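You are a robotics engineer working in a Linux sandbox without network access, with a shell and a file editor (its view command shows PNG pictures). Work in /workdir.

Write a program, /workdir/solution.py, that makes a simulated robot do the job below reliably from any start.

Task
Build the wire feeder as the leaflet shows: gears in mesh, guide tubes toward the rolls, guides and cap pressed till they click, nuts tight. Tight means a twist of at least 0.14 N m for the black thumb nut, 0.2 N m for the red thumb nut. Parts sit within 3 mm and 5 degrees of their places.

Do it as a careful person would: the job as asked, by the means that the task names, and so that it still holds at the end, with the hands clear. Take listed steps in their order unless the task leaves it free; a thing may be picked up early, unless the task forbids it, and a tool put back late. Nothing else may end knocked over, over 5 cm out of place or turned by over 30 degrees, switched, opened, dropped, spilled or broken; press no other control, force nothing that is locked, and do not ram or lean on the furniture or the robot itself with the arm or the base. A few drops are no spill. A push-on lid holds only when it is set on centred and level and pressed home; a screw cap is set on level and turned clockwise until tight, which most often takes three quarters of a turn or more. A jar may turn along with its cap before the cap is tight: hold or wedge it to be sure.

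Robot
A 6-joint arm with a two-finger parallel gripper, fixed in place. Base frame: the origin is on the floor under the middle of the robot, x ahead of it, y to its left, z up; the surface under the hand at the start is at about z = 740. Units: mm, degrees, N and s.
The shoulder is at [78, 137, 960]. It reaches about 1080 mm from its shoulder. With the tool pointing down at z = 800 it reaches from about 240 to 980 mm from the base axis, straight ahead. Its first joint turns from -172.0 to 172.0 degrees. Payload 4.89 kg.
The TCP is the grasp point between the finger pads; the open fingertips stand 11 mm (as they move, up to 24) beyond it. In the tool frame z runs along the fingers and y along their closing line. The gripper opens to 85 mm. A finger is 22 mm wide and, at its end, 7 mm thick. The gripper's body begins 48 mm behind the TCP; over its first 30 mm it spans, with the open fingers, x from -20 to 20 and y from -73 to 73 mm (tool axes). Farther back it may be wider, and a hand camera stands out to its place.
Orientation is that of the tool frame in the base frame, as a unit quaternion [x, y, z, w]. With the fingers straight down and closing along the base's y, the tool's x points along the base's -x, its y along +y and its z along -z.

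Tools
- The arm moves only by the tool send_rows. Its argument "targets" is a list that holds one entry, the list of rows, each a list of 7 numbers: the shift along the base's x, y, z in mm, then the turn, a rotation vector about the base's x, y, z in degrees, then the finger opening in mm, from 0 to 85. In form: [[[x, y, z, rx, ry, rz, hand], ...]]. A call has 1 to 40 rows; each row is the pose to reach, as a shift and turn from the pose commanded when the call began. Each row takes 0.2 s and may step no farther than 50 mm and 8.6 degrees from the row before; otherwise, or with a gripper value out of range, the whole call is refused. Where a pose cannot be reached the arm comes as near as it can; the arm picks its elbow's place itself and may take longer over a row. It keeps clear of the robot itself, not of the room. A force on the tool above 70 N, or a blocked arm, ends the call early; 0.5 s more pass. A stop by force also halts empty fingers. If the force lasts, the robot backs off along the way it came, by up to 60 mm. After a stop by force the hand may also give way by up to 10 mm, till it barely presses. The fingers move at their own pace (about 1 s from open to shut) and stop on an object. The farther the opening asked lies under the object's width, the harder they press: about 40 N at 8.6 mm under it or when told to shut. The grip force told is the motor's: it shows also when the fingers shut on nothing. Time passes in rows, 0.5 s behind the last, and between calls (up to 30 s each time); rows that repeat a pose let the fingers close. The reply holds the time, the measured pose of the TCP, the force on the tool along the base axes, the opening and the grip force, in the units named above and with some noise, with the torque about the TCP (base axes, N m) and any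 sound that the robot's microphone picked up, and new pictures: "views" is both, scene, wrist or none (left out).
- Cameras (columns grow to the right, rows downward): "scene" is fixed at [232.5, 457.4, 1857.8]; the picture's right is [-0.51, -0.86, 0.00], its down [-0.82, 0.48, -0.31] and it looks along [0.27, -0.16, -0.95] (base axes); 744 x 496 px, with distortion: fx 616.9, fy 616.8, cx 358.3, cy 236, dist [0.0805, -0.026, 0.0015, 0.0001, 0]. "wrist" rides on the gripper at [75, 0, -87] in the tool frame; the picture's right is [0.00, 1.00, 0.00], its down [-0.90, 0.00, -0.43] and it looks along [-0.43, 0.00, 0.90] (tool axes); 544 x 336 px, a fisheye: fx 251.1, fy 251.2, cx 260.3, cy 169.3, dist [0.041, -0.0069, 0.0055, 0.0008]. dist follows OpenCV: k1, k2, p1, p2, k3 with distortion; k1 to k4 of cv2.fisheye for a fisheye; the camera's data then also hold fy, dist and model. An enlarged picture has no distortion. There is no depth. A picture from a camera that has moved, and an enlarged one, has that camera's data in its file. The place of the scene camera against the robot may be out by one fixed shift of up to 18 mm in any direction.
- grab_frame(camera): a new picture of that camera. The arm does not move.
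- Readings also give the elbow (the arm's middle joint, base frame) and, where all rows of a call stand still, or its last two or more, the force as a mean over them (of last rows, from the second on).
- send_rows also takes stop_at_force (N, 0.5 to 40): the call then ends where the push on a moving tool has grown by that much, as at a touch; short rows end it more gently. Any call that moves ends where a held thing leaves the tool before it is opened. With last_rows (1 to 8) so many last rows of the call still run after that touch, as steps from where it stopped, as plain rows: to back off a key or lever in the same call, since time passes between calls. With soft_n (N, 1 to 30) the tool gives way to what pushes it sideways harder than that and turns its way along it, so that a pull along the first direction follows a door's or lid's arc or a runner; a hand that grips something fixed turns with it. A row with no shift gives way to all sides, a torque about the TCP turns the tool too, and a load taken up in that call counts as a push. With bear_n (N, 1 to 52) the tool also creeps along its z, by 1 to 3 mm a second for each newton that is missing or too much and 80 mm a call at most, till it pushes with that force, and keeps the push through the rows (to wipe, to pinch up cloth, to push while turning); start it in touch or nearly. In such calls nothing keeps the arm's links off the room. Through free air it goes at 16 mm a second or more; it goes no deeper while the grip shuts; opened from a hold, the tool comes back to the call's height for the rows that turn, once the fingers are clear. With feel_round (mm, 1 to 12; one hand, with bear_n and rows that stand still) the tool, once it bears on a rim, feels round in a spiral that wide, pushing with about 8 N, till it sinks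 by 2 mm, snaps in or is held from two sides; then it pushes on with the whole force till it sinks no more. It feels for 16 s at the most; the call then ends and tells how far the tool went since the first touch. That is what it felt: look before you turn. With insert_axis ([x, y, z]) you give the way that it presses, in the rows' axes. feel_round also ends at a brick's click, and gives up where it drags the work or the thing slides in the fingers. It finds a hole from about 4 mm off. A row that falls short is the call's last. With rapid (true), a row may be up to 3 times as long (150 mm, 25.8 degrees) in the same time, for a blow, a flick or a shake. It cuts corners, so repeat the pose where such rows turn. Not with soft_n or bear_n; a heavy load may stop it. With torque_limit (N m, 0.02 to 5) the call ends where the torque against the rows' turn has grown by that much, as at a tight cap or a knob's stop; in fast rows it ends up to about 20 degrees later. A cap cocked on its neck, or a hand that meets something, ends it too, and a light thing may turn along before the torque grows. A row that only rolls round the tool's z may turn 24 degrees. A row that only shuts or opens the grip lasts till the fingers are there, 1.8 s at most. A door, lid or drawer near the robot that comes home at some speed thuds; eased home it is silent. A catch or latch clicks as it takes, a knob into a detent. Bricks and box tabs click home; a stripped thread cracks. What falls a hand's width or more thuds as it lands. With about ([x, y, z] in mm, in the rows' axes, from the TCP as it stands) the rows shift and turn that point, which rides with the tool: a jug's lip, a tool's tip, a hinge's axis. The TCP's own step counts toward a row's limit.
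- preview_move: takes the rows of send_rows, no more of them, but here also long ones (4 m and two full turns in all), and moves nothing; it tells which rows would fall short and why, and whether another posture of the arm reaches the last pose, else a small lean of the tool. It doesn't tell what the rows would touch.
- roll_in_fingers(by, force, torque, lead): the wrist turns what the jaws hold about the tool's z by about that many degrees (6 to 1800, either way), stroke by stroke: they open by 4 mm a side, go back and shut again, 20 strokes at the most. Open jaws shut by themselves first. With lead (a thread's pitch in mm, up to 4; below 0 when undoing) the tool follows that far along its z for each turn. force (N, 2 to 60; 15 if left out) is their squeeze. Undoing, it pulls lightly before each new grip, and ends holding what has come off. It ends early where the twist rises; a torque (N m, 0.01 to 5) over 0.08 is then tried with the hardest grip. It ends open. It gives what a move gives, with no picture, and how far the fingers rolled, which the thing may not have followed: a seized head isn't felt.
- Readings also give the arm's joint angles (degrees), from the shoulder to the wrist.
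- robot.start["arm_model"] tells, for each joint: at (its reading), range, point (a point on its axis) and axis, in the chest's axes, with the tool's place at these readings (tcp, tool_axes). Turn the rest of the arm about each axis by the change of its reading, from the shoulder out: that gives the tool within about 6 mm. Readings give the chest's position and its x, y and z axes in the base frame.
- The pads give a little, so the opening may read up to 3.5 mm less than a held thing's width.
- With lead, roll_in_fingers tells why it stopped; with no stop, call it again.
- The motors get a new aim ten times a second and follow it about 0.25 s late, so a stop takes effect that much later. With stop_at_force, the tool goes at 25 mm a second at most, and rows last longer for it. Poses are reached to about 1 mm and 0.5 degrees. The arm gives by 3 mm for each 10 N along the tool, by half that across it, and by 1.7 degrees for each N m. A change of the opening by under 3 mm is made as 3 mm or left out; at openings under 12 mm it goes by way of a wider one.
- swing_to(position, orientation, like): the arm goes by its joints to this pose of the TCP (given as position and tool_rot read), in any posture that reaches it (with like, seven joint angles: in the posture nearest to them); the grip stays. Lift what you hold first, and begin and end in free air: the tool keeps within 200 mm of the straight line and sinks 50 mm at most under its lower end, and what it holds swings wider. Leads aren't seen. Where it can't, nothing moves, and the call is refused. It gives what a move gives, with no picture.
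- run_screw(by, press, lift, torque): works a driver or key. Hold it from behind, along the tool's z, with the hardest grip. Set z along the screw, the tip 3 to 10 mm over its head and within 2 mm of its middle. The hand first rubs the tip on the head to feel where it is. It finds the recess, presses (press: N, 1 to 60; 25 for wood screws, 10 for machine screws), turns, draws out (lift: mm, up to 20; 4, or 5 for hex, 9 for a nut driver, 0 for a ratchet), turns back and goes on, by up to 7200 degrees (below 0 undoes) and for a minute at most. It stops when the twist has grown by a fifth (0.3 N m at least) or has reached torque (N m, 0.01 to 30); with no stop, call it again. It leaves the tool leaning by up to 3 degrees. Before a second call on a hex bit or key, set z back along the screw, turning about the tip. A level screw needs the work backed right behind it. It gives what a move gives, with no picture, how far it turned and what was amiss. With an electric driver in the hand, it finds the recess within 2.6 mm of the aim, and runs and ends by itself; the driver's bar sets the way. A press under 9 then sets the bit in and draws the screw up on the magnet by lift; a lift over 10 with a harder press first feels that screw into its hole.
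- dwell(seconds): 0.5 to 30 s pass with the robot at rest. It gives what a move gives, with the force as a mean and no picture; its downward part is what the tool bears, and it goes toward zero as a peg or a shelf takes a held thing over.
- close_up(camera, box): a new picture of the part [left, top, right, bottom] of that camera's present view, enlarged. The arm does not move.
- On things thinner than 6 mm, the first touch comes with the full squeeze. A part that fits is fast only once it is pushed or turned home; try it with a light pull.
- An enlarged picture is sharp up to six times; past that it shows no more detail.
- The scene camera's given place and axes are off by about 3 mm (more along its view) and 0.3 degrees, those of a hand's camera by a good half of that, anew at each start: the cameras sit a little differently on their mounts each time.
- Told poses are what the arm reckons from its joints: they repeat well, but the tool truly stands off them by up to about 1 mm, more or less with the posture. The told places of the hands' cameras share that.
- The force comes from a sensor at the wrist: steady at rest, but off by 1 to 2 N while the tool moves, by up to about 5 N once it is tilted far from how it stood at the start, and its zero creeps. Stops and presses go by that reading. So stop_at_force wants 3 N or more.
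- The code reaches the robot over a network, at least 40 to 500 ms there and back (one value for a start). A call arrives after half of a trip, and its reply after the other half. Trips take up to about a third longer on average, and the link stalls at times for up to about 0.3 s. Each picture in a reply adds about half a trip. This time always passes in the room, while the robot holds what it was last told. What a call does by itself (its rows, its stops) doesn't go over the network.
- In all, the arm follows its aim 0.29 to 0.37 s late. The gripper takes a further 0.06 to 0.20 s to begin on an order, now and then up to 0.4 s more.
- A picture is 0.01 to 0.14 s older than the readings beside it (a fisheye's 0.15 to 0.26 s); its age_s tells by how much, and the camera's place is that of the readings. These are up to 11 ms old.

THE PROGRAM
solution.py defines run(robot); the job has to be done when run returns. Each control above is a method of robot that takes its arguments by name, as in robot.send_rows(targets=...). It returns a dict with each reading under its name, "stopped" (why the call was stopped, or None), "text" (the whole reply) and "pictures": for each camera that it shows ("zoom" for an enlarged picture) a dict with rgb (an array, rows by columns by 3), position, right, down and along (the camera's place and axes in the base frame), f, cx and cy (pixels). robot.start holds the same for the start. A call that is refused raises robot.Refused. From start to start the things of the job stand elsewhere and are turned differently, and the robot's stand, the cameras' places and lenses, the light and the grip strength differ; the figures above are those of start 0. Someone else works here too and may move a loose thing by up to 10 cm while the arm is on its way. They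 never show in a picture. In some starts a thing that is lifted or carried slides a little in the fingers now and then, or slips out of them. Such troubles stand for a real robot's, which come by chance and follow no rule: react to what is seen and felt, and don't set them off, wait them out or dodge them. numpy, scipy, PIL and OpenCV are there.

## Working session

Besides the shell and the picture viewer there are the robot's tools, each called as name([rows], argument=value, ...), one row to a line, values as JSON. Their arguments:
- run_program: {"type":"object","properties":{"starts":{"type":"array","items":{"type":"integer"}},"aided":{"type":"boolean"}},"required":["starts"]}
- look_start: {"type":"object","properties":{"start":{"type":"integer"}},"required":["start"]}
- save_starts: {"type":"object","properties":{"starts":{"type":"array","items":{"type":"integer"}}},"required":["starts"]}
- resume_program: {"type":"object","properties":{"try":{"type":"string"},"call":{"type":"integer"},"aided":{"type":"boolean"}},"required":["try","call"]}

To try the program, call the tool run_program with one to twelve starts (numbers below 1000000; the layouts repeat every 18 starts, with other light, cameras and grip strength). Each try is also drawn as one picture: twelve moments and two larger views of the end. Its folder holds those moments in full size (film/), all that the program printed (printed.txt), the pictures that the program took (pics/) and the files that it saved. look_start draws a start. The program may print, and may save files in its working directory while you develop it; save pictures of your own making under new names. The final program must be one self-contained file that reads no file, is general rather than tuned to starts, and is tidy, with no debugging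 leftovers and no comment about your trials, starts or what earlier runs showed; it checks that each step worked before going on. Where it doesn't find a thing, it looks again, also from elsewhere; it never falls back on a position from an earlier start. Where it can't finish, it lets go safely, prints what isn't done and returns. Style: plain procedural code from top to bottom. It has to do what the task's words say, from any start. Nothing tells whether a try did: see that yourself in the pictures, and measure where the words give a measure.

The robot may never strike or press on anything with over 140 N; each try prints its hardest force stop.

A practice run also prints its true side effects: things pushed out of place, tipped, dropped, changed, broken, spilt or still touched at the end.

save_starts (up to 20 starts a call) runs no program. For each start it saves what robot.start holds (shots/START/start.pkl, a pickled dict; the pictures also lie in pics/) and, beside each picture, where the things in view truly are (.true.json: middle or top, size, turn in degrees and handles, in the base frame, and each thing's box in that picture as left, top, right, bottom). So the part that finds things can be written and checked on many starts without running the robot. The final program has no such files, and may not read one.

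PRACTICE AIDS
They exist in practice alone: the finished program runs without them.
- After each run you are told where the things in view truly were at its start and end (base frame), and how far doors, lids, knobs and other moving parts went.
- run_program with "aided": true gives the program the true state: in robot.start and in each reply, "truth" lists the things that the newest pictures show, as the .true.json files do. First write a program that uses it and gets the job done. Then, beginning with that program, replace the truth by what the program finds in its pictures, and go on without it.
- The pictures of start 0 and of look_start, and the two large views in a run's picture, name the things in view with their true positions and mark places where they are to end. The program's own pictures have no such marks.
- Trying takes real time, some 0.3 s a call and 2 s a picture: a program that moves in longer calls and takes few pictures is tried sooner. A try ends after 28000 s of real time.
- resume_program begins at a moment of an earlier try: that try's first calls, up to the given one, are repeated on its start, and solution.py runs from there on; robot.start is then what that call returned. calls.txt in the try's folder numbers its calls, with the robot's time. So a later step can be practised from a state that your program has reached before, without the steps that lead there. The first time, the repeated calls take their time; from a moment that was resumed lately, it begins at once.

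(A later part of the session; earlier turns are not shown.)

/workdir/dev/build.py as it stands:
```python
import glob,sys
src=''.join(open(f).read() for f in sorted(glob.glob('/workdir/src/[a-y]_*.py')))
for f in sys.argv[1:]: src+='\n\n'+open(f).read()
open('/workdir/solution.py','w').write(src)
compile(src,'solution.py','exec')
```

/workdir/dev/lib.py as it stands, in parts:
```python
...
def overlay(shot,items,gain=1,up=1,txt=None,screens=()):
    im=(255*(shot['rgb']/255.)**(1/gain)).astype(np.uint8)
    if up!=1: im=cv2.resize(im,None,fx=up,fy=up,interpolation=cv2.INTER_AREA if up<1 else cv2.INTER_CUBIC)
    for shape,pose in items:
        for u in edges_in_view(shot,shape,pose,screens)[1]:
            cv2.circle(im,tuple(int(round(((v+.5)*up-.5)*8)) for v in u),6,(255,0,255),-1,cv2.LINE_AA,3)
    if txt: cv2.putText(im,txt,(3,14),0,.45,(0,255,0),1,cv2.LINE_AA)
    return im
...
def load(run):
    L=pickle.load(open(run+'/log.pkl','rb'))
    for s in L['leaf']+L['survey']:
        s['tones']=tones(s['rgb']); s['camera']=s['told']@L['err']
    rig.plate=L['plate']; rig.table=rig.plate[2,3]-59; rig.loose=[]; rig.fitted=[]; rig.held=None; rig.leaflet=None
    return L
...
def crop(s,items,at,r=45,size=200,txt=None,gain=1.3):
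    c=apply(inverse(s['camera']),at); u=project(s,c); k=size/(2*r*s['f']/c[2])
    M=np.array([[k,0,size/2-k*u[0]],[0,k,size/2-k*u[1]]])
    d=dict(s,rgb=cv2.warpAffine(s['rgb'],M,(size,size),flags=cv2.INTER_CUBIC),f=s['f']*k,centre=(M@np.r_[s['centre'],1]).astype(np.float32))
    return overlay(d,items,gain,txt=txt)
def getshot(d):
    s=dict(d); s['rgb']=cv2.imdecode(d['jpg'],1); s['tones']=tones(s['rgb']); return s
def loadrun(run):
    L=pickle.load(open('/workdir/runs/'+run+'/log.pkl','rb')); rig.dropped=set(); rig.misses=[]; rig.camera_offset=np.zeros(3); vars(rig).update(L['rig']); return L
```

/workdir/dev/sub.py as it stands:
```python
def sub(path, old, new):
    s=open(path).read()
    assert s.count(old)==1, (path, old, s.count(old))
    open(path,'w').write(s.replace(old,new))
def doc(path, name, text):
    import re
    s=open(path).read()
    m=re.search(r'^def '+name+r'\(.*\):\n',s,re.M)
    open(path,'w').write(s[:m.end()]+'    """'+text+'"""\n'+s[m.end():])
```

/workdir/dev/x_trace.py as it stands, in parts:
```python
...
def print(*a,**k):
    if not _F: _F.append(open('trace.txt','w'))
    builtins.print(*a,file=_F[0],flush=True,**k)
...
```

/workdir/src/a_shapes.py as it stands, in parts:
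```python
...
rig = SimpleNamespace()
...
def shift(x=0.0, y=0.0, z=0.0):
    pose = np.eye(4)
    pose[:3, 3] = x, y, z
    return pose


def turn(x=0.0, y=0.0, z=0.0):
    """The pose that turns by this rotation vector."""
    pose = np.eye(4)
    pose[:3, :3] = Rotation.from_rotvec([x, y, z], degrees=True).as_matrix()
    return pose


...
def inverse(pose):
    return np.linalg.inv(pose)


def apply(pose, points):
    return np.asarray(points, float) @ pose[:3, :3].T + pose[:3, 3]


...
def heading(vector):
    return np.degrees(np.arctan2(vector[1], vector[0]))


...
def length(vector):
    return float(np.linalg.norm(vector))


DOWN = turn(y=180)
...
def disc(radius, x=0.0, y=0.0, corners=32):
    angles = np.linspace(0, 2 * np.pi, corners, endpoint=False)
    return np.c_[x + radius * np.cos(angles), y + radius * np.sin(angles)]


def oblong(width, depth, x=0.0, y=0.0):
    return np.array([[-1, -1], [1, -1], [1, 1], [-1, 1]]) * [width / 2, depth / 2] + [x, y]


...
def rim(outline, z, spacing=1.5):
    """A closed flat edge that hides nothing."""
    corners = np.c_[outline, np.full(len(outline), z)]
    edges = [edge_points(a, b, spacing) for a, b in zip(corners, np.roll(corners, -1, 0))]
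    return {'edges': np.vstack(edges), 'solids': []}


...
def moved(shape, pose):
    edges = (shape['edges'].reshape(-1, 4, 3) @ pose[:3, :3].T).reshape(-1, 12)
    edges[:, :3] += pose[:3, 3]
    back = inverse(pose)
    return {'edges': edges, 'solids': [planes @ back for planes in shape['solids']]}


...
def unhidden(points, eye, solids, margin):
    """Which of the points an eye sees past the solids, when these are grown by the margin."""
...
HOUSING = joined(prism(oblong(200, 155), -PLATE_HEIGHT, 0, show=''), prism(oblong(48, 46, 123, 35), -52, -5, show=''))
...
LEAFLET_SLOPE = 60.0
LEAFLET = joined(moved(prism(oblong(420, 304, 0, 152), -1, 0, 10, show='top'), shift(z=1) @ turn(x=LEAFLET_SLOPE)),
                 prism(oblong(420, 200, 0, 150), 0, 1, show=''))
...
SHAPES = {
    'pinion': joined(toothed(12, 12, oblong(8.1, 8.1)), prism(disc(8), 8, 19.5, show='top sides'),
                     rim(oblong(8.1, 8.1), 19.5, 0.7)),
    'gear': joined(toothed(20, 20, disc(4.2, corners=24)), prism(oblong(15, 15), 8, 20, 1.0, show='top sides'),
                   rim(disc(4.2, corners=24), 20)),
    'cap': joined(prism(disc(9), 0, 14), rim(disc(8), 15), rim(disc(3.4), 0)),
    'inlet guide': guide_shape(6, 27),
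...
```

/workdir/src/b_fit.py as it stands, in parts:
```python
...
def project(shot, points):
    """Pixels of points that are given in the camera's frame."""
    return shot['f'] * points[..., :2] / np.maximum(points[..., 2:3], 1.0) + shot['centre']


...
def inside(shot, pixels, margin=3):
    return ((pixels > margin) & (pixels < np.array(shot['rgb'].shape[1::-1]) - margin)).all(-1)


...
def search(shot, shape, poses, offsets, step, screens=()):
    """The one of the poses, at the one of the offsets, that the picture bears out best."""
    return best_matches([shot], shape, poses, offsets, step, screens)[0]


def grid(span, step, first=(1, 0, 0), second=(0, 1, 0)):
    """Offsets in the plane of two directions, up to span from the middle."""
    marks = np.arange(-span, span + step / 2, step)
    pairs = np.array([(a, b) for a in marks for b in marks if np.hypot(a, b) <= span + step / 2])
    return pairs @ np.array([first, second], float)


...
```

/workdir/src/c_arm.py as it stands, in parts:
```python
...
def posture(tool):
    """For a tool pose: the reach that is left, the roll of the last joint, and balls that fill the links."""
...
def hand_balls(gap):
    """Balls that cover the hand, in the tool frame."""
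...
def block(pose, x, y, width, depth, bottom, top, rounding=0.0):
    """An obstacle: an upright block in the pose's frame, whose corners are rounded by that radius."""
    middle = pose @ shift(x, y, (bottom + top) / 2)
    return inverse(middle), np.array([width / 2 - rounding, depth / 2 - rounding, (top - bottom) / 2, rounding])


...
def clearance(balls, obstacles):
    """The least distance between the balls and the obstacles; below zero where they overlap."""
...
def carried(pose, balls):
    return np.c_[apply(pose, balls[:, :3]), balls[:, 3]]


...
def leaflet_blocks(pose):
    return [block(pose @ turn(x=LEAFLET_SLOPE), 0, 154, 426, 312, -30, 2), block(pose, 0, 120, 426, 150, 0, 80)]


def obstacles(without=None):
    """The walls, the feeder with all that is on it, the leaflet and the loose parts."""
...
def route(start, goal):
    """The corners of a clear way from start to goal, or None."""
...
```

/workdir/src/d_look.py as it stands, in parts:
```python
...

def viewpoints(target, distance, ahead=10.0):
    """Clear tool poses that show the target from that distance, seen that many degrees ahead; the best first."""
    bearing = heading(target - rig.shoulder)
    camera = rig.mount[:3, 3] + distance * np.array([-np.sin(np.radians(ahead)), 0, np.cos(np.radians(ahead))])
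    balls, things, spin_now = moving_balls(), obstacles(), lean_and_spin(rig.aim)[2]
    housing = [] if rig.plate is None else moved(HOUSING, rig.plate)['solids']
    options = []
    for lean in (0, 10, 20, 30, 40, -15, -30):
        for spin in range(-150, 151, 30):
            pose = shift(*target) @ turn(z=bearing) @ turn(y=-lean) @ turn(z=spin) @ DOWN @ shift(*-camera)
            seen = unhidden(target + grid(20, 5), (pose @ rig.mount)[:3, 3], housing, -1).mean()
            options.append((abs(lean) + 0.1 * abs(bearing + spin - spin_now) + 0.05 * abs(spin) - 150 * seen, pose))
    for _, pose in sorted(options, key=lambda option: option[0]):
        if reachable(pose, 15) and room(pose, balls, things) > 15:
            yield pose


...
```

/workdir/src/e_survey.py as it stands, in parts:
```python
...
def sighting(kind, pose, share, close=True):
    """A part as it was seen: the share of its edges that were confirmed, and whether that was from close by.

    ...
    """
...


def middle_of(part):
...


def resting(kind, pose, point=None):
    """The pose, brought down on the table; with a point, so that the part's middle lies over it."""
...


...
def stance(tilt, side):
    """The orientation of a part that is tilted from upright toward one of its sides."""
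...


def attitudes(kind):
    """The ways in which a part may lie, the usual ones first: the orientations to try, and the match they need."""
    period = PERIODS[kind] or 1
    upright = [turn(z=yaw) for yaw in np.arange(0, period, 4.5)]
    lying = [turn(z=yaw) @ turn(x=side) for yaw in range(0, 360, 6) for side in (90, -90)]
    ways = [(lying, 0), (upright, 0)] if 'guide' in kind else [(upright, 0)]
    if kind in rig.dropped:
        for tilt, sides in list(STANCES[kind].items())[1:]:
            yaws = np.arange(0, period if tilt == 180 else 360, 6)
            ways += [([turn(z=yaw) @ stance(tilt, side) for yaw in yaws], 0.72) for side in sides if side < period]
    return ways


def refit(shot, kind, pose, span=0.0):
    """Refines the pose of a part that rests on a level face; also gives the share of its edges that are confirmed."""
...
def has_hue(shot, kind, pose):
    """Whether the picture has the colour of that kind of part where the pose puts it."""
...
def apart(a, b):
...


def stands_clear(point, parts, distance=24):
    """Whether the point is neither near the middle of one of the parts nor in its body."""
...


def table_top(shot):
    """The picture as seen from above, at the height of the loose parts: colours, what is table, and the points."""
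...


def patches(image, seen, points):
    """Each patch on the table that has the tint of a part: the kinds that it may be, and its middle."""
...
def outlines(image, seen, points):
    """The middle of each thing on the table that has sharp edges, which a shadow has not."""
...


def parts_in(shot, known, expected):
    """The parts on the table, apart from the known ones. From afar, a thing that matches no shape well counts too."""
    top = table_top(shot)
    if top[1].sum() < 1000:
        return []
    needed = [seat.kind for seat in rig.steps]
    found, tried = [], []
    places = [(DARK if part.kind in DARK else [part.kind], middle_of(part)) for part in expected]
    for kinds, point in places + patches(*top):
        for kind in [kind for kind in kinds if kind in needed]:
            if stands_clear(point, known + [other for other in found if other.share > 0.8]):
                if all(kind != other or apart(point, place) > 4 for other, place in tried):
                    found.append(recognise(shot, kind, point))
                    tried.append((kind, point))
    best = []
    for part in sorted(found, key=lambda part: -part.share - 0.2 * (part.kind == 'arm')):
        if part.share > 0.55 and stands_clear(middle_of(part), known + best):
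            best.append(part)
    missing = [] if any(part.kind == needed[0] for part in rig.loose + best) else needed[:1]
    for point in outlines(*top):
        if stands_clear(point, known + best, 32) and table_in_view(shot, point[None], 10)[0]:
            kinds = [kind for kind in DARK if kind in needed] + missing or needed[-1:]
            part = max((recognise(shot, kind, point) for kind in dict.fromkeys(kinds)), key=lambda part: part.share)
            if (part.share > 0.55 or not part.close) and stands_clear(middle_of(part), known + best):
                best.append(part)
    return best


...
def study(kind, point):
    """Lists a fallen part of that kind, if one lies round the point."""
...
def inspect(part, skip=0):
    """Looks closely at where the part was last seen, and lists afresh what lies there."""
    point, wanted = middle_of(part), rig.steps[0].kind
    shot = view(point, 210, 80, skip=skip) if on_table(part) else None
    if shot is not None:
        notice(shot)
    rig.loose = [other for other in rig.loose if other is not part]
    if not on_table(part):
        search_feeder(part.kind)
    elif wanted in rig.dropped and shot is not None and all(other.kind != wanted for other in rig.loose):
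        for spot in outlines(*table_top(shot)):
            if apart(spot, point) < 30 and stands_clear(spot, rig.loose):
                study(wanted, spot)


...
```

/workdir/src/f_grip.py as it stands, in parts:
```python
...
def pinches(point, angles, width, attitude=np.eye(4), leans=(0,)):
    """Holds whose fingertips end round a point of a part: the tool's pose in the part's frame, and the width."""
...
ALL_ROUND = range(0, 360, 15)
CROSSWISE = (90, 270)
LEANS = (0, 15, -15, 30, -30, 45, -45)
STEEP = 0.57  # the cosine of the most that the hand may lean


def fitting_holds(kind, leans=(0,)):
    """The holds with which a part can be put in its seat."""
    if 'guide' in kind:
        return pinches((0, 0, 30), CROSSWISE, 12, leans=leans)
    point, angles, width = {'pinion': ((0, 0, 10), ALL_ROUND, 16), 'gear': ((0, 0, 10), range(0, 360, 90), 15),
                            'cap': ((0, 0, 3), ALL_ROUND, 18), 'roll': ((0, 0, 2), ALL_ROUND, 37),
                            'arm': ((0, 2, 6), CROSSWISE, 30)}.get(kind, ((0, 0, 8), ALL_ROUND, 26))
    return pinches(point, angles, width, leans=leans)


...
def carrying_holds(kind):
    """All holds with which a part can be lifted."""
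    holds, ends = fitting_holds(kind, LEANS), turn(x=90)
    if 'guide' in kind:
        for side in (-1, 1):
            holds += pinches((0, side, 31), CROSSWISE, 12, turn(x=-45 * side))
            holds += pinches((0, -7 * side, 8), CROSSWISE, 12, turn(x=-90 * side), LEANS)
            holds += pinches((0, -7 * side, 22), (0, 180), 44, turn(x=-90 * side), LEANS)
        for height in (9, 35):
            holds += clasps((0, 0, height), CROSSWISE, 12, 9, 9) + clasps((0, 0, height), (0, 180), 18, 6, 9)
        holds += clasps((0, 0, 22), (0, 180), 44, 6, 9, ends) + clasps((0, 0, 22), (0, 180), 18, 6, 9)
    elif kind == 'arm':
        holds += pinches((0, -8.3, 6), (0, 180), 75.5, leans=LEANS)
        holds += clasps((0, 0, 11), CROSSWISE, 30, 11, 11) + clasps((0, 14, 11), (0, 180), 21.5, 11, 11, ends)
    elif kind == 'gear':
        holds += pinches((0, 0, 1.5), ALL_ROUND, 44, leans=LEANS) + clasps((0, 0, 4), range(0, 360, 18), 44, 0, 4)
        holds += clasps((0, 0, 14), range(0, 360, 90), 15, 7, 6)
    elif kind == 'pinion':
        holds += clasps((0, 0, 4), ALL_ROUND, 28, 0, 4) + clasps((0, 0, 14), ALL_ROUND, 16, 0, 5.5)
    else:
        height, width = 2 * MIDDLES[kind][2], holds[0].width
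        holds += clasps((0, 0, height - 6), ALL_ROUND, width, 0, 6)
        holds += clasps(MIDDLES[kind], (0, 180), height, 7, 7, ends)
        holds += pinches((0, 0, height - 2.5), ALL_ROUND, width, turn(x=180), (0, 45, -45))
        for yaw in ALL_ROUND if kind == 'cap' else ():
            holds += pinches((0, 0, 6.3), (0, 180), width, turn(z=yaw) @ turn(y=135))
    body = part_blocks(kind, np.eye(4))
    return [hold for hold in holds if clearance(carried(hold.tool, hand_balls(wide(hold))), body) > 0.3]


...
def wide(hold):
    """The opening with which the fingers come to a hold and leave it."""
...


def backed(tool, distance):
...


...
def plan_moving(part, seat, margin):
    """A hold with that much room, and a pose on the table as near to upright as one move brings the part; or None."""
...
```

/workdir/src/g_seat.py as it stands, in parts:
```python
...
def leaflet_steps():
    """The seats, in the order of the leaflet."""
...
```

View /workdir/pics/v108.png

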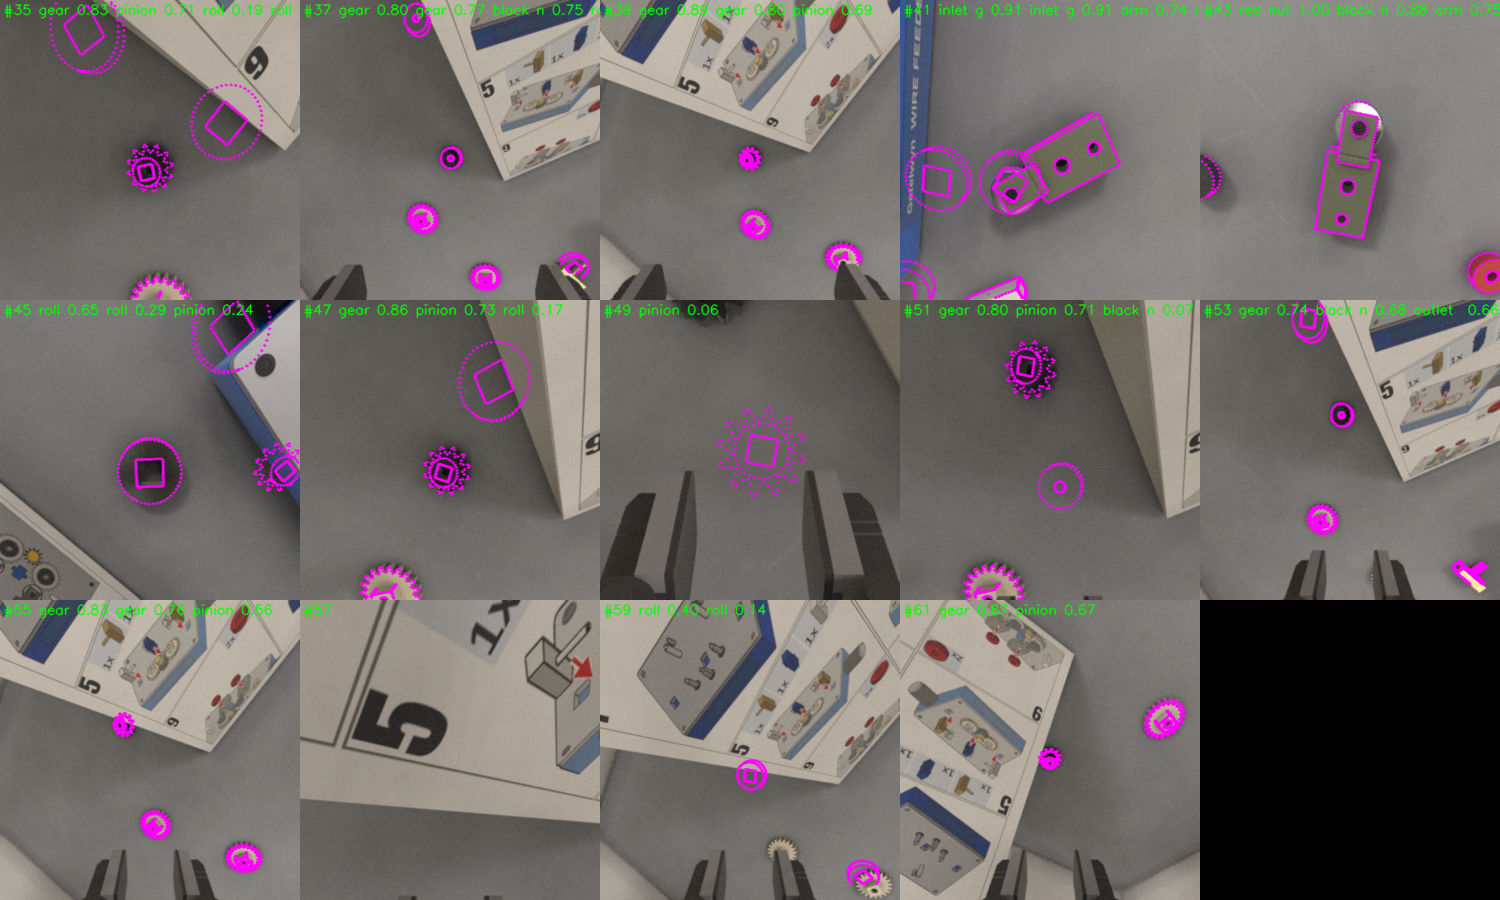

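View /workdir/pics/v.png

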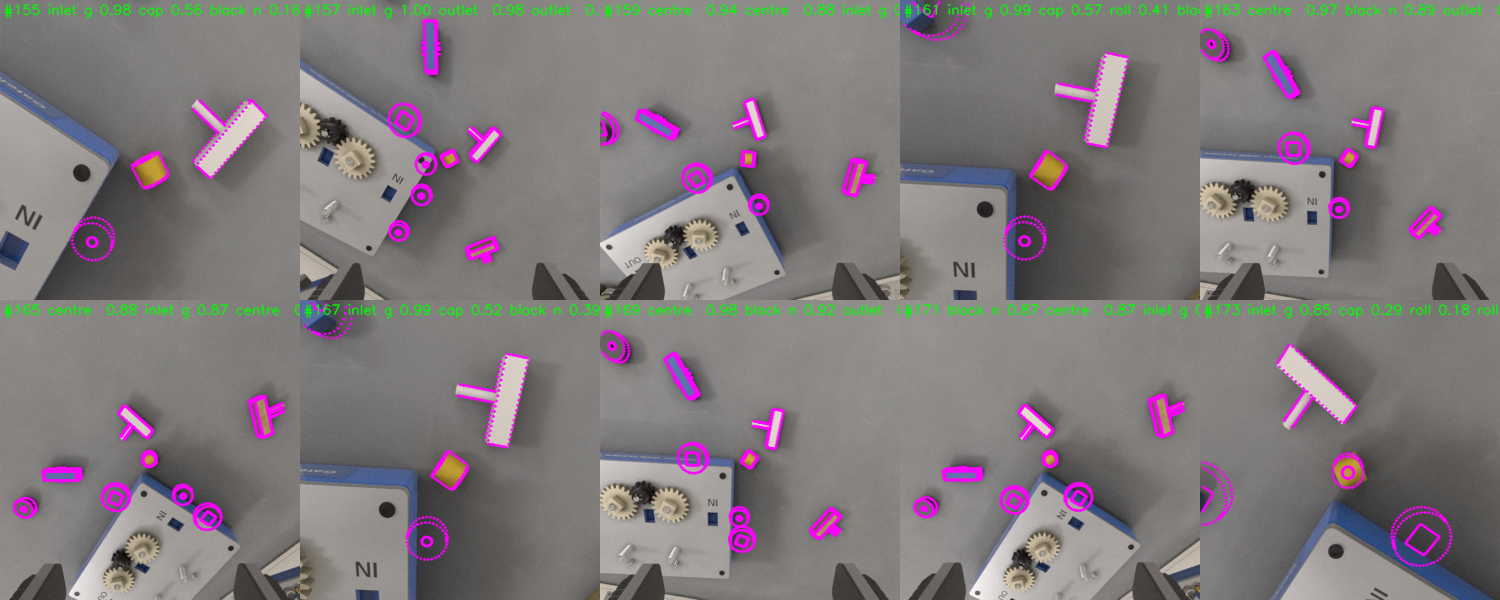

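```bash
cd /workdir && cat dev/lib.py | head -40; cat > dev/t39.py <<'EOF'
from lib import *
L=loadrun('044_start108'); st=pickle.loads(L['states'][sorted(L['states'])[1]]); vars(rig).update(st)
part=sighting('pinion',shift(857.3,595.3,739)@turn(z=58),1)
rig.loose=[p for p in rig.loose if p.kind!='pinion' and apart(middle_of(p),middle_of(part))>70]
things=obstacles()
R=[]
for h in carrying_holds('pinion'):
    t=part.pose@h.tool
    if t[2,2]>-STEEP: continue
    reach,roll,_,links=posture(t)
    if abs(roll)>168: continue
    hand=min(clearance(carried(backed(t,d),hand_balls(wide(h))),things) for d in (0,12,25,40))
    lk=np.min([[clearance(b[None],things) for b in posture(backed(t,d))[3]] for d in (0,12,25,40)],0)
    R.append((min(hand,lk.min(),reach-8,posture(backed(t,40))[0]-8),reach,posture(backed(t,40))[0],hand,lk.min(),lk.argmin(),np.degrees(np.arccos(-t[2,2])),heading(-t[:3,2]),h.width))
for r in sorted(R,reverse=True)[:12]: print(np.round(r,0))
EOF
python3 dev/build.py; python3 dev/t39.py
```

```text
import sys,glob,pickle,json,os,time
import numpy as np
np.set_printoptions(suppress=True,linewidth=200,precision=2)
exec(''.join(open(f).read() for f in sorted(glob.glob('/workdir/src/[a-y]_*.py'))))
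from geo import tile,save
def mkshot(c):
    T=np.eye(4); T[:3,:3]=np.array([c['right'],c['down'],c['along']]).T; T[:3,3]=c['position']
    return dict(camera=T,f=c['f'],centre=np.array([c['cx'],c['cy']],np.float32),rgb=c['rgb'],tones=tones(c['rgb']),screens=[])
def overlay(shot,items,gain=1,up=1,txt=None,screens=()):
    im=(255*(shot['rgb']/255.)**(1/gain)).astype(np.uint8)
    if up!=1: im=cv2.resize(im,None,fx=up,fy=up,interpolation=cv2.INTER_AREA if up<1 else cv2.INTER_CUBIC)
    for shape,pose in items:
        for u in edges_in_view(shot,shape,pose,screens)[1]:
            cv2.circle(im,tuple(int(round(((v+.5)*up-.5)*8)) for v in u),6,(255,0,255),-1,cv2.LINE_AA,3)
    if txt: cv2.putText(im,txt,(3,14),0,.45,(0,255,0),1,cv2.LINE_AA)
    return im
NAMES={'black pinion':'pinion','cream gear':'gear','steel feed roll':'roll','green pressure arm':'arm','black thumb nut':'black nut','red thumb nut':'red nut','white inlet guide':'inlet guide','blue centre guide':'centre guide','brass outlet guide':'outlet guide','yellow shaft cap':'cap'}
def truepose(t):
    k=NAMES[t['name']]; T=shift(*t['centre'][:2],740)@turn(z=t['yaw'])
    if k=='arm': T=T@shift(0,8,0)
    if 'guide' in k:
        T=T@shift(0,22,9)@turn(x=90)
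        if k=='inlet guide': T=T@shift(-11,0,0)
        if k=='outlet guide': T=T@turn(z=180)@shift(-11,0,0)
    return k,T
def truth(s):
    T={}
    for f in glob.glob(f'/workdir/shots/{s%18}/pics/*.true.json'):
        for t in json.load(open(f))['things']:
            if t['name'] in NAMES: T[(t['name'],tuple(t['centre']))]=truepose(t)
    return list(T.values())
def load(run):
    L=pickle.load(open(run+'/log.pkl','rb'))
    for s in L['leaf']+L['survey']:
        s['tones']=tones(s['rgb']); s['camera']=s['told']@L['err']
    rig.plate=L['plate']; rig.table=rig.plate[2,3]-59; rig.loose=[]; rig.fitted=[]; rig.held=None; rig.leaflet=None
    return L
SURV=['runs/009_start9','runs/009_start3','runs/010_start19','runs/010_start25','runs/010_start30','runs/010_start33']
def crop(s,items,at,r=45,size=200,txt=None,gain=1.3):
    c=apply(inverse(s['camera']),at); u=project(s,c); k=size/(2*r*s['f']/c[2])
[ -6.  14.  29.  -6.  27.   7.  45. 163.  16.]
[ -6.  14.  29.  -6.  27.   7.  45. 163.  16.]
[ -8.  13.  28.  -8.  30.   7.  45. 163.  16.]
[ -8.  13.  28.  -8.  30.   7.  45. 163.  16.]
[ -8.  13.  28.  -8.  17.   7.  45. 163.  28.]
[ -8.  13.  28.  -8.  17.   7.  45. 163.  28.]
[ -9.  12.  27.  -9.  15.   7.  45. 163.  28.]
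[ -9.  12.  27.  -9.  15.   7.  45. 163.  28.]
[ -9.  10.  26.  -9.  12.   7.  45. 163.  28.]
[ -9.  10.  26.  -9.  12.   7.  45. 163.  28.]
[-10.   9.  25. -10.   9.   7.  45. 163.  28.]
[-10.   9.  25. -10.   9.   7.  45. 163.  28.]
```

```bash
cd /workdir && cat > dev/t40.py <<'EOF'
from lib import *
ims=[]
for s in range(18):
    T=json.load(open(f'shots/{s}/pics/000_scene.true.json'))['things']
    b=[t['box'] for t in T if t['name']=='leaflet']
    if not b: continue
    l,t,r,bt=b[0]; im=cv2.imread(f'shots/{s}/pics/000_scene.png')[max(t-15,0):bt+15,max(l-15,0):r+15]
    ims.append(cv2.resize(im,(280,240)))
L=loadrun('044_start108'); st=pickle.loads(L['states'][sorted(L['states'])[1]]); vars(rig).update(st)
ims=ims[:8]
for d in L['log']:
    if d['call'] in (47,51):
        s=getshot(d); ims.append(cv2.resize(overlay(s,[(moved(rim(oblong(420,200,0,150),1,4),np.eye(4)),rig.leaflet),(LEAFLET,rig.leaflet)],1.4)[...,::-1],(280,240)))
cv2.imwrite('pics/v.png',np.vstack([np.hstack(ims[:5]),np.hstack(ims[5:10])]))
EOF
python3 dev/t40.py
```

```text
Traceback (most recent call last):
  File "/workdir/dev/t40.py", line 14, in <module>
    cv2.imwrite('pics/v.png',np.vstack([np.hstack(ims[:5]),np.hstack(ims[5:10])]))
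                                                           ~~~~~~~~~^^^^^^^^^^^
ValueError: need at least one array to concatenate
```

View /workdir/pics/v.png

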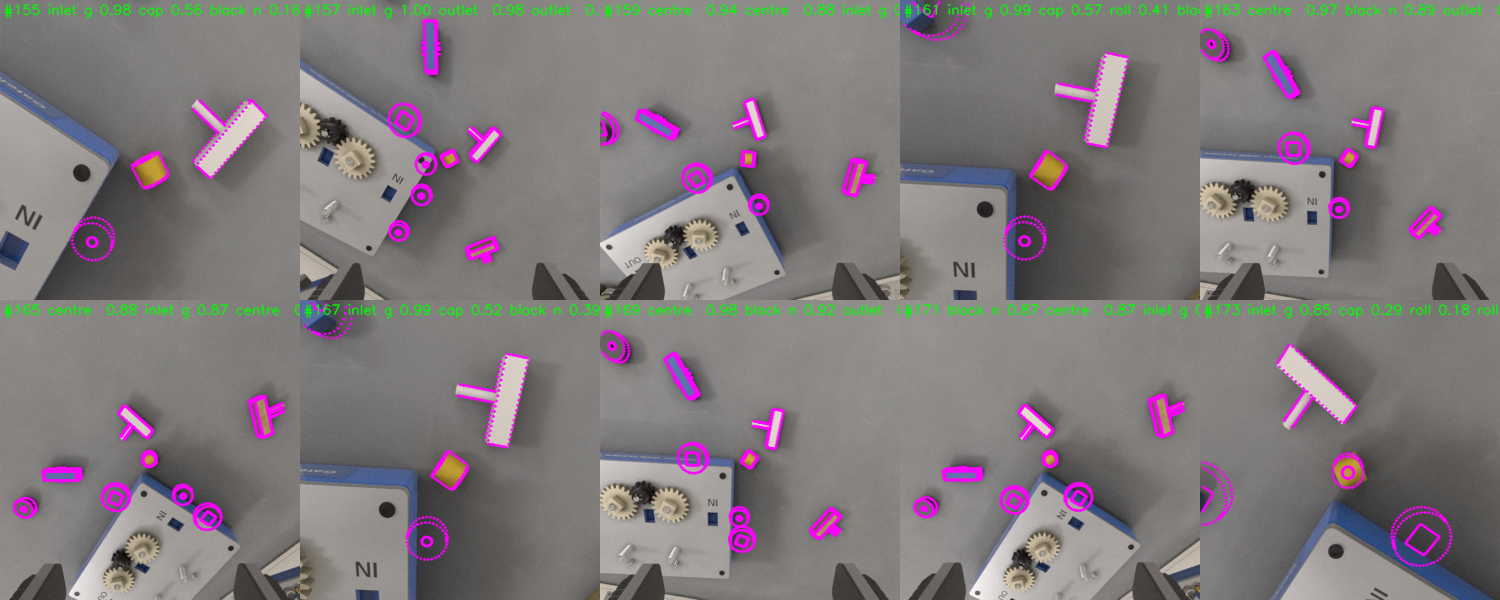

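```bash
cd /workdir && cat > dev/t40.py <<'EOF'
from lib import *
L=loadrun('044_start108'); st=pickle.loads(L['states'][sorted(L['states'])[1]]); vars(rig).update(st)
C=[]
for d in L['log']:
    e=apply(inverse(rig.leaflet),d['camera'][:3,3]); C.append((abs(e[0])+0.7*e[1],d['call'],e,d))
ims=[]; seen=[]
for _,c,e,d in sorted(C,key=lambda c:-c[0]):
    s=getshot(d); u=project(s,apply(inverse(s['camera'])@rig.leaflet,[[np.sign(e[0])*210,100,0]]))
    if not inside(s,u,30)[0] or any(length(e-o)<40 for o in seen): continue
    seen.append(e)
    ims.append(cv2.resize(overlay(s,[(rim(oblong(420,200,0,100),1,10),rig.leaflet)],1.4,txt='%d %s'%(c,e.round()))[...,::-1],(330,330)))
    if len(ims)==4: break
cv2.imwrite('pics/v.png',np.hstack(ims))
EOF
python3 dev/t40.py
```

```text
(no output)
```

View /workdir/pics/v.png

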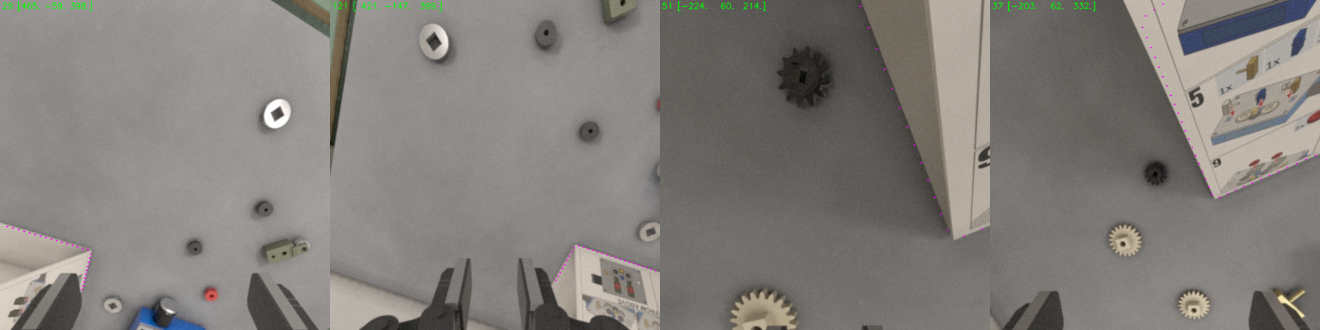

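```bash
cd /workdir && python3 - <<'EOF'
import sys; sys.path.insert(0,'dev')
from sub import *
sub('src/c_arm.py','''    return [block(pose @ turn(x=LEAFLET_SLOPE), 0, 154, 426, 312, -30, 2), block(pose, 0, 120, 426, 150, 0, 80)]
''','''    """The leaflet as obstacles: its sloping sheet, its flat foot and the room for a prop between them."""
    return [block(pose @ turn(x=LEAFLET_SLOPE), 0, 154, 424, 312, -6, 2), block(pose, 0, 125, 424, 250, 0, 3),
            block(pose, 0, 120, 340, 150, 0, 80)]
''')
sub('src/d_look.py','''    housing = [] if rig.plate is None else moved(HOUSING, rig.plate)['solids']
''','''    in_the_way = [planes for shape, pose in ((HOUSING, rig.plate), (LEAFLET, rig.leaflet)) if pose is not None
                  for planes in moved(shape, pose)['solids']]
''')
sub('src/d_look.py',"(pose @ rig.mount)[:3, 3], housing, -1)","(pose @ rig.mount)[:3, 3], in_the_way, 0)")
sub('src/d_look.py',"unhidden(target + grid(20, 5),","unhidden(target + [0, 0, 1] + grid(20, 5),")
EOF
cat >> dev/t39.py <<'EOF'
rig.loose.append(part); rig.held=None; rig.misses=[]
r=plan_moving(part,leaflet_steps()[0],1.5) or plan_moving(part,leaflet_steps()[0],-1); print(r and (r[0].width,r[0].risk,r[1][:3,3]))
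if r: rig.opening=wide(r[0]); rig.gap=rig.opening; print(route(rig.aim,backed(part.pose@r[0].tool,40)) is not None)
rig.opening=85.; rig.gap=85.
for p in list(viewpoints(middle_of(part),210))[:4]:
    e=(p@rig.mount)[:3,3]; print(apply(inverse(rig.leaflet),e),unhidden(middle_of(part)+grid(20,5),e,moved(LEAFLET,rig.leaflet)['solids'],0).mean())
EOF
python3 dev/t39.py
```

```text
[ -5.  14.  29.  -5.  27.   7.  45. 163.  16.]
[ -5.  14.  29.  -5.  27.   7.  45. 163.  16.]
[ -6.   9.  25.  -6.   9.   7.  45. 163.  28.]
[ -6.   9.  25.  -6.   9.   7.  45. 163.  28.]
[ -7.  13.  28.  -7.  30.   7.  45. 163.  16.]
[ -7.  13.  28.  -7.  30.   7.  45. 163.  16.]
[ -7.  13.  28.  -7.  17.   7.  45. 163.  28.]
[ -7.  13.  28.  -7.  17.   7.  45. 163.  28.]
[ -7.  10.  26.  -7.  12.   7.  45. 163.  28.]
[ -7.  10.  26.  -7.  12.   7.  45. 163.  28.]
[ -8.  12.  27.  -8.  15.   7.  45. 163.  28.]
[ -8.  12.  27.  -8.  15.   7.  45. 163.  28.]
None
[-174.68   51.69  194.98] 0.014492753623188406
[-179.5    68.84  201.22] 0.0
[-174.81   51.9   195.1 ] 0.014492753623188406
[-162.37   41.02  185.98] 0.0
```

```bash
cd /workdir && python3 - <<'EOF'
import sys; sys.path.insert(0,'dev')
from sub import *
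sub('src/d_look.py','''    for lean in (0, 10, 20, 30, 40, -15, -30):
        for spin in range(-150, 151, 30):
            pose = shift(*target) @ turn(z=bearing) @ turn(y=-lean) @ turn(z=spin) @ DOWN @ shift(*-camera)
            seen = unhidden(target + [0, 0, 1] + grid(20, 5), (pose @ rig.mount)[:3, 3], in_the_way, 0).mean()
            options.append((abs(lean) + 0.1 * abs(bearing + spin - spin_now) + 0.05 * abs(spin) - 150 * seen, pose))
''','''    for lean in VIEW_LEANS:
        for spin in range(-150, 151, 30):
            pose = shift(*target) @ turn(z=bearing) @ turn(*lean) @ turn(z=spin) @ DOWN @ shift(*-camera)
            seen = unhidden(target + [0, 0, 1] + grid(20, 5), (pose @ rig.mount)[:3, 3], in_the_way, 0).mean()
            effort = length(lean) + abs(lean[0]) + 0.1 * abs(bearing + spin - spin_now) + 0.05 * abs(spin)
            options.append((effort - 150 * seen, pose))
''')
sub('src/d_look.py','''def viewpoints(''','''# Leans of the hand, sideways and away from the shoulder.
VIEW_LEANS = [(0, away) for away in (0, -10, -20, -30, -40, 15, 30)] + [(-25, -20), (25, -20), (-25, -40), (25, -40)]


def viewpoints(''')
sub('src/f_grip.py','''LEANS = (0, 15, -15, 30, -30, 45, -45)
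''','''LEANS = (0, 15, -15, 30, -30, 45, -45, 54, -54)
''')
sub('src/f_grip.py','''def fitting_holds(kind, leans=(0,)):
    """The holds with which a part can be put in its seat."""
    if 'guide' in kind:
        return pinches((0, 0, 30), CROSSWISE, 12, leans=leans)
    point, angles, width = {'pinion': ((0, 0, 10), ALL_ROUND, 16), 'gear': ((0, 0, 10), range(0, 360, 90), 15),
                            'cap': ((0, 0, 3), ALL_ROUND, 18), 'roll': ((0, 0, 2), ALL_ROUND, 37),
                            'arm': ((0, 2, 6), CROSSWISE, 30)}.get(kind, ((0, 0, 8), ALL_ROUND, 26))
''','''def fitting_holds(kind, leans=(0,), all_round=ALL_ROUND):
    """The holds with which a part can be put in its seat."""
    if 'guide' in kind:
        return pinches((0, 0, 30), CROSSWISE, 12, leans=leans)
    point, angles, width = {'pinion': ((0, 0, 10), all_round, 16), 'gear': ((0, 0, 10), range(0, 360, 90), 15),
                            'cap': ((0, 0, 3), all_round, 18), 'roll': ((0, 0, 2), all_round, 37),
                            'arm': ((0, 2, 6), CROSSWISE, 30)}.get(kind, ((0, 0, 8), all_round, 26))
''')
sub('src/f_grip.py',"fitting_holds(kind, LEANS), turn(x=90)","fitting_holds(kind, LEANS, range(0, 360, 5)), turn(x=90)")
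EOF
python3 dev/t39.py | sed -n '1,4p;13,30p'
cat > dev/t41.py <<'EOF'
from lib import *
L=loadrun('044_start115'); st=pickle.loads(L['states'][sorted(L['states'])[-1]]); vars(rig).update(st)
ims=[]
for d in L['log']:
    if d['call'] in (155,161,167,173):
        s=getshot(d); pt=np.array([646,385,749.])
        poses=[resting('cap',turn(z=y)@stance(90,0),pt) for y in range(0,360,6)]
        p=search(s,SHAPES['cap'],poses,grid(6,1.5),1.5); p,sh=refit(s,'cap',p,2.8)
        ims.append(crop(s,[(SHAPES['cap'],p)],pt,17,300,'%.2f %s %s'%(sh,has_hue(s,'cap',p),p[:3,2].round(1))))
cv2.imwrite('pics/v.png',np.hstack(ims)[...,::-1])
EOF
python3 dev/t41.py
```

```text
[ -3.  13.  31.  -3.   2.   7.  54. 163.  16.]
[ -3.  13.  31.  -3.   2.   7.  54. 163.  16.]
[ -5.  14.  29.  -5.  27.   7.  45. 163.  16.]
[ -5.  14.  29.  -5.  27.   7.  45. 163.  16.]
None
[-269.15   33.68  201.35] 1.0
[-255.05   21.8   197.33] 1.0
[-287.41   38.35  200.24] 1.0
[-231.4   -19.93  171.09] 1.0
```

View /workdir/pics/v.png

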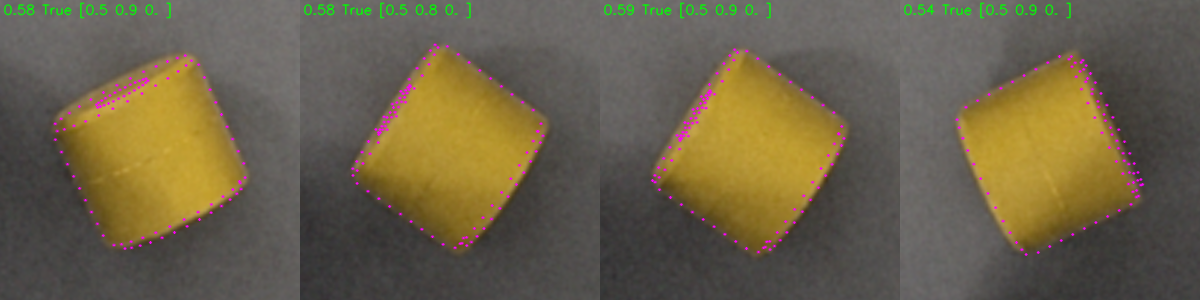

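```bash
cd /workdir && python3 - <<'EOF'
import sys; sys.path.insert(0,'dev')
from sub import *
sub('src/a_shapes.py',"rim(disc(8), 15), rim(disc(3.4), 0))","rim(disc(8), 15), rim(disc(3.4, corners=14), 0))")
sub('src/e_survey.py','''            ways += [([turn(z=yaw) @ stance(tilt, side) for yaw in yaws], 0.72) for side in sides if side < period]
''','''            least = 0.6 if kind == 'cap' else 0.72
            ways += [([turn(z=yaw) @ stance(tilt, side) for yaw in yaws], least) for side in sides if side < period]
''')
sub('src/e_survey.py','''        for spot in outlines(*table_top(shot)):
            if apart(spot, point) < 30 and stands_clear(spot, rig.loose):
                study(wanted, spot)
''','''        top = table_top(shot)
        spots = outlines(*top) + [spot for kinds, spot in patches(*top) if wanted in kinds]
        spots = [spot for spot in spots if apart(spot, point) < 30 and stands_clear(spot, rig.loose)]
        if spots:
            study(wanted, spots[0])
''')
EOF
sed -i 's/^cv2.imwrite.*//; s/ims.append(crop.*/print(round(sh,2))/' dev/t41.py; python3 dev/t41.py | tr '\n' ' '; echo
sed -i 's/^for r in sorted(R,reverse=True)\[:12\]: print(np.round(r,0))/for r in sorted({tuple(np.round(r,0)) for r in R if r[-1]==16 and 145<r[-2]<170 and r[-3]>40},reverse=True): print(np.array(r))/' dev/t39.py; python3 dev/t39.py | head -12
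```

```text
0.57 0.59 0.57 0.54 
[ -3.  13.  31.  -3.   2.   7.  54. 163.  16.]
[ -5.  14.  29.  -5.  27.   7.  45. 163.  16.]
[ -7.  13.  28.  -7.  30.   7.  45. 163.  16.]
[ -7.   1.  16.   3.  -4.  10.  54. 158.  16.]
[ -7.   1.  16.  -5.  -4.  10.  54. 158.  16.]
[ -7.   1.  14.  -1.  18.  10.  45. 158.  16.]
[-10.  25.  45. -10.  -7.   7.  54. 168.  16.]
[-13.  23.  41. -13.  25.   7.  45. 168.  16.]
[-19. -11.   1.  10.  -9.  10.  54. 153.  16.]
[-19. -11.   1. -16.  -9.  10.  54. 153.  16.]
[-19. -11.  -1.   5.  11.  10.  45. 153.  16.]
[-31. -23. -16.  14.  15.  10.  45. 148.  16.]
```

```bash
cd /workdir && ls && wc -l src/*.py && ls dev | tr '\n' ' ' && ls runs | tail -12
```

```text
dev
pics
runs
shots
solution.py
src
start0
  276 src/a_shapes.py
  178 src/b_fit.py
  337 src/c_arm.py
  127 src/d_look.py
  345 src/e_survey.py
  286 src/f_grip.py
  243 src/g_seat.py
 1792 total
ba.npy ba.py ba14.npy ba14.py base.py build.py geo.py lib.py mont.py odd.sh quiet.txt resume.py resume_end.py show.py sub.py t1.py t10.py t11.py t12.py t13.py t14.py t15.py t16.py t17.py t18.py t19.py t2.py t20.py t21.py t22.py t23.py t24.py t25.py t26.py t27.py t28.py t29.py t3.py t30.py t31.py t32.py t33.py t34.py t35.py t36.py t37.py t38.py t39.py t4.py t40.py t41.py t5.py t6.py v1.py x2.py x_drop.py x_drop2.py x_e1.py x_e2.py x_e3.py x_main.py x_opt.py x_r1.py x_r2.py x_r3.py x_r4.py x_state.py x_survey.py x_t.py x_trace.py 042_start94
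042_start96
042_start99
043_start99
044_start108
044_start110
044_start113
044_start115
044_start116
044_start118
044_start121
044_start125
```

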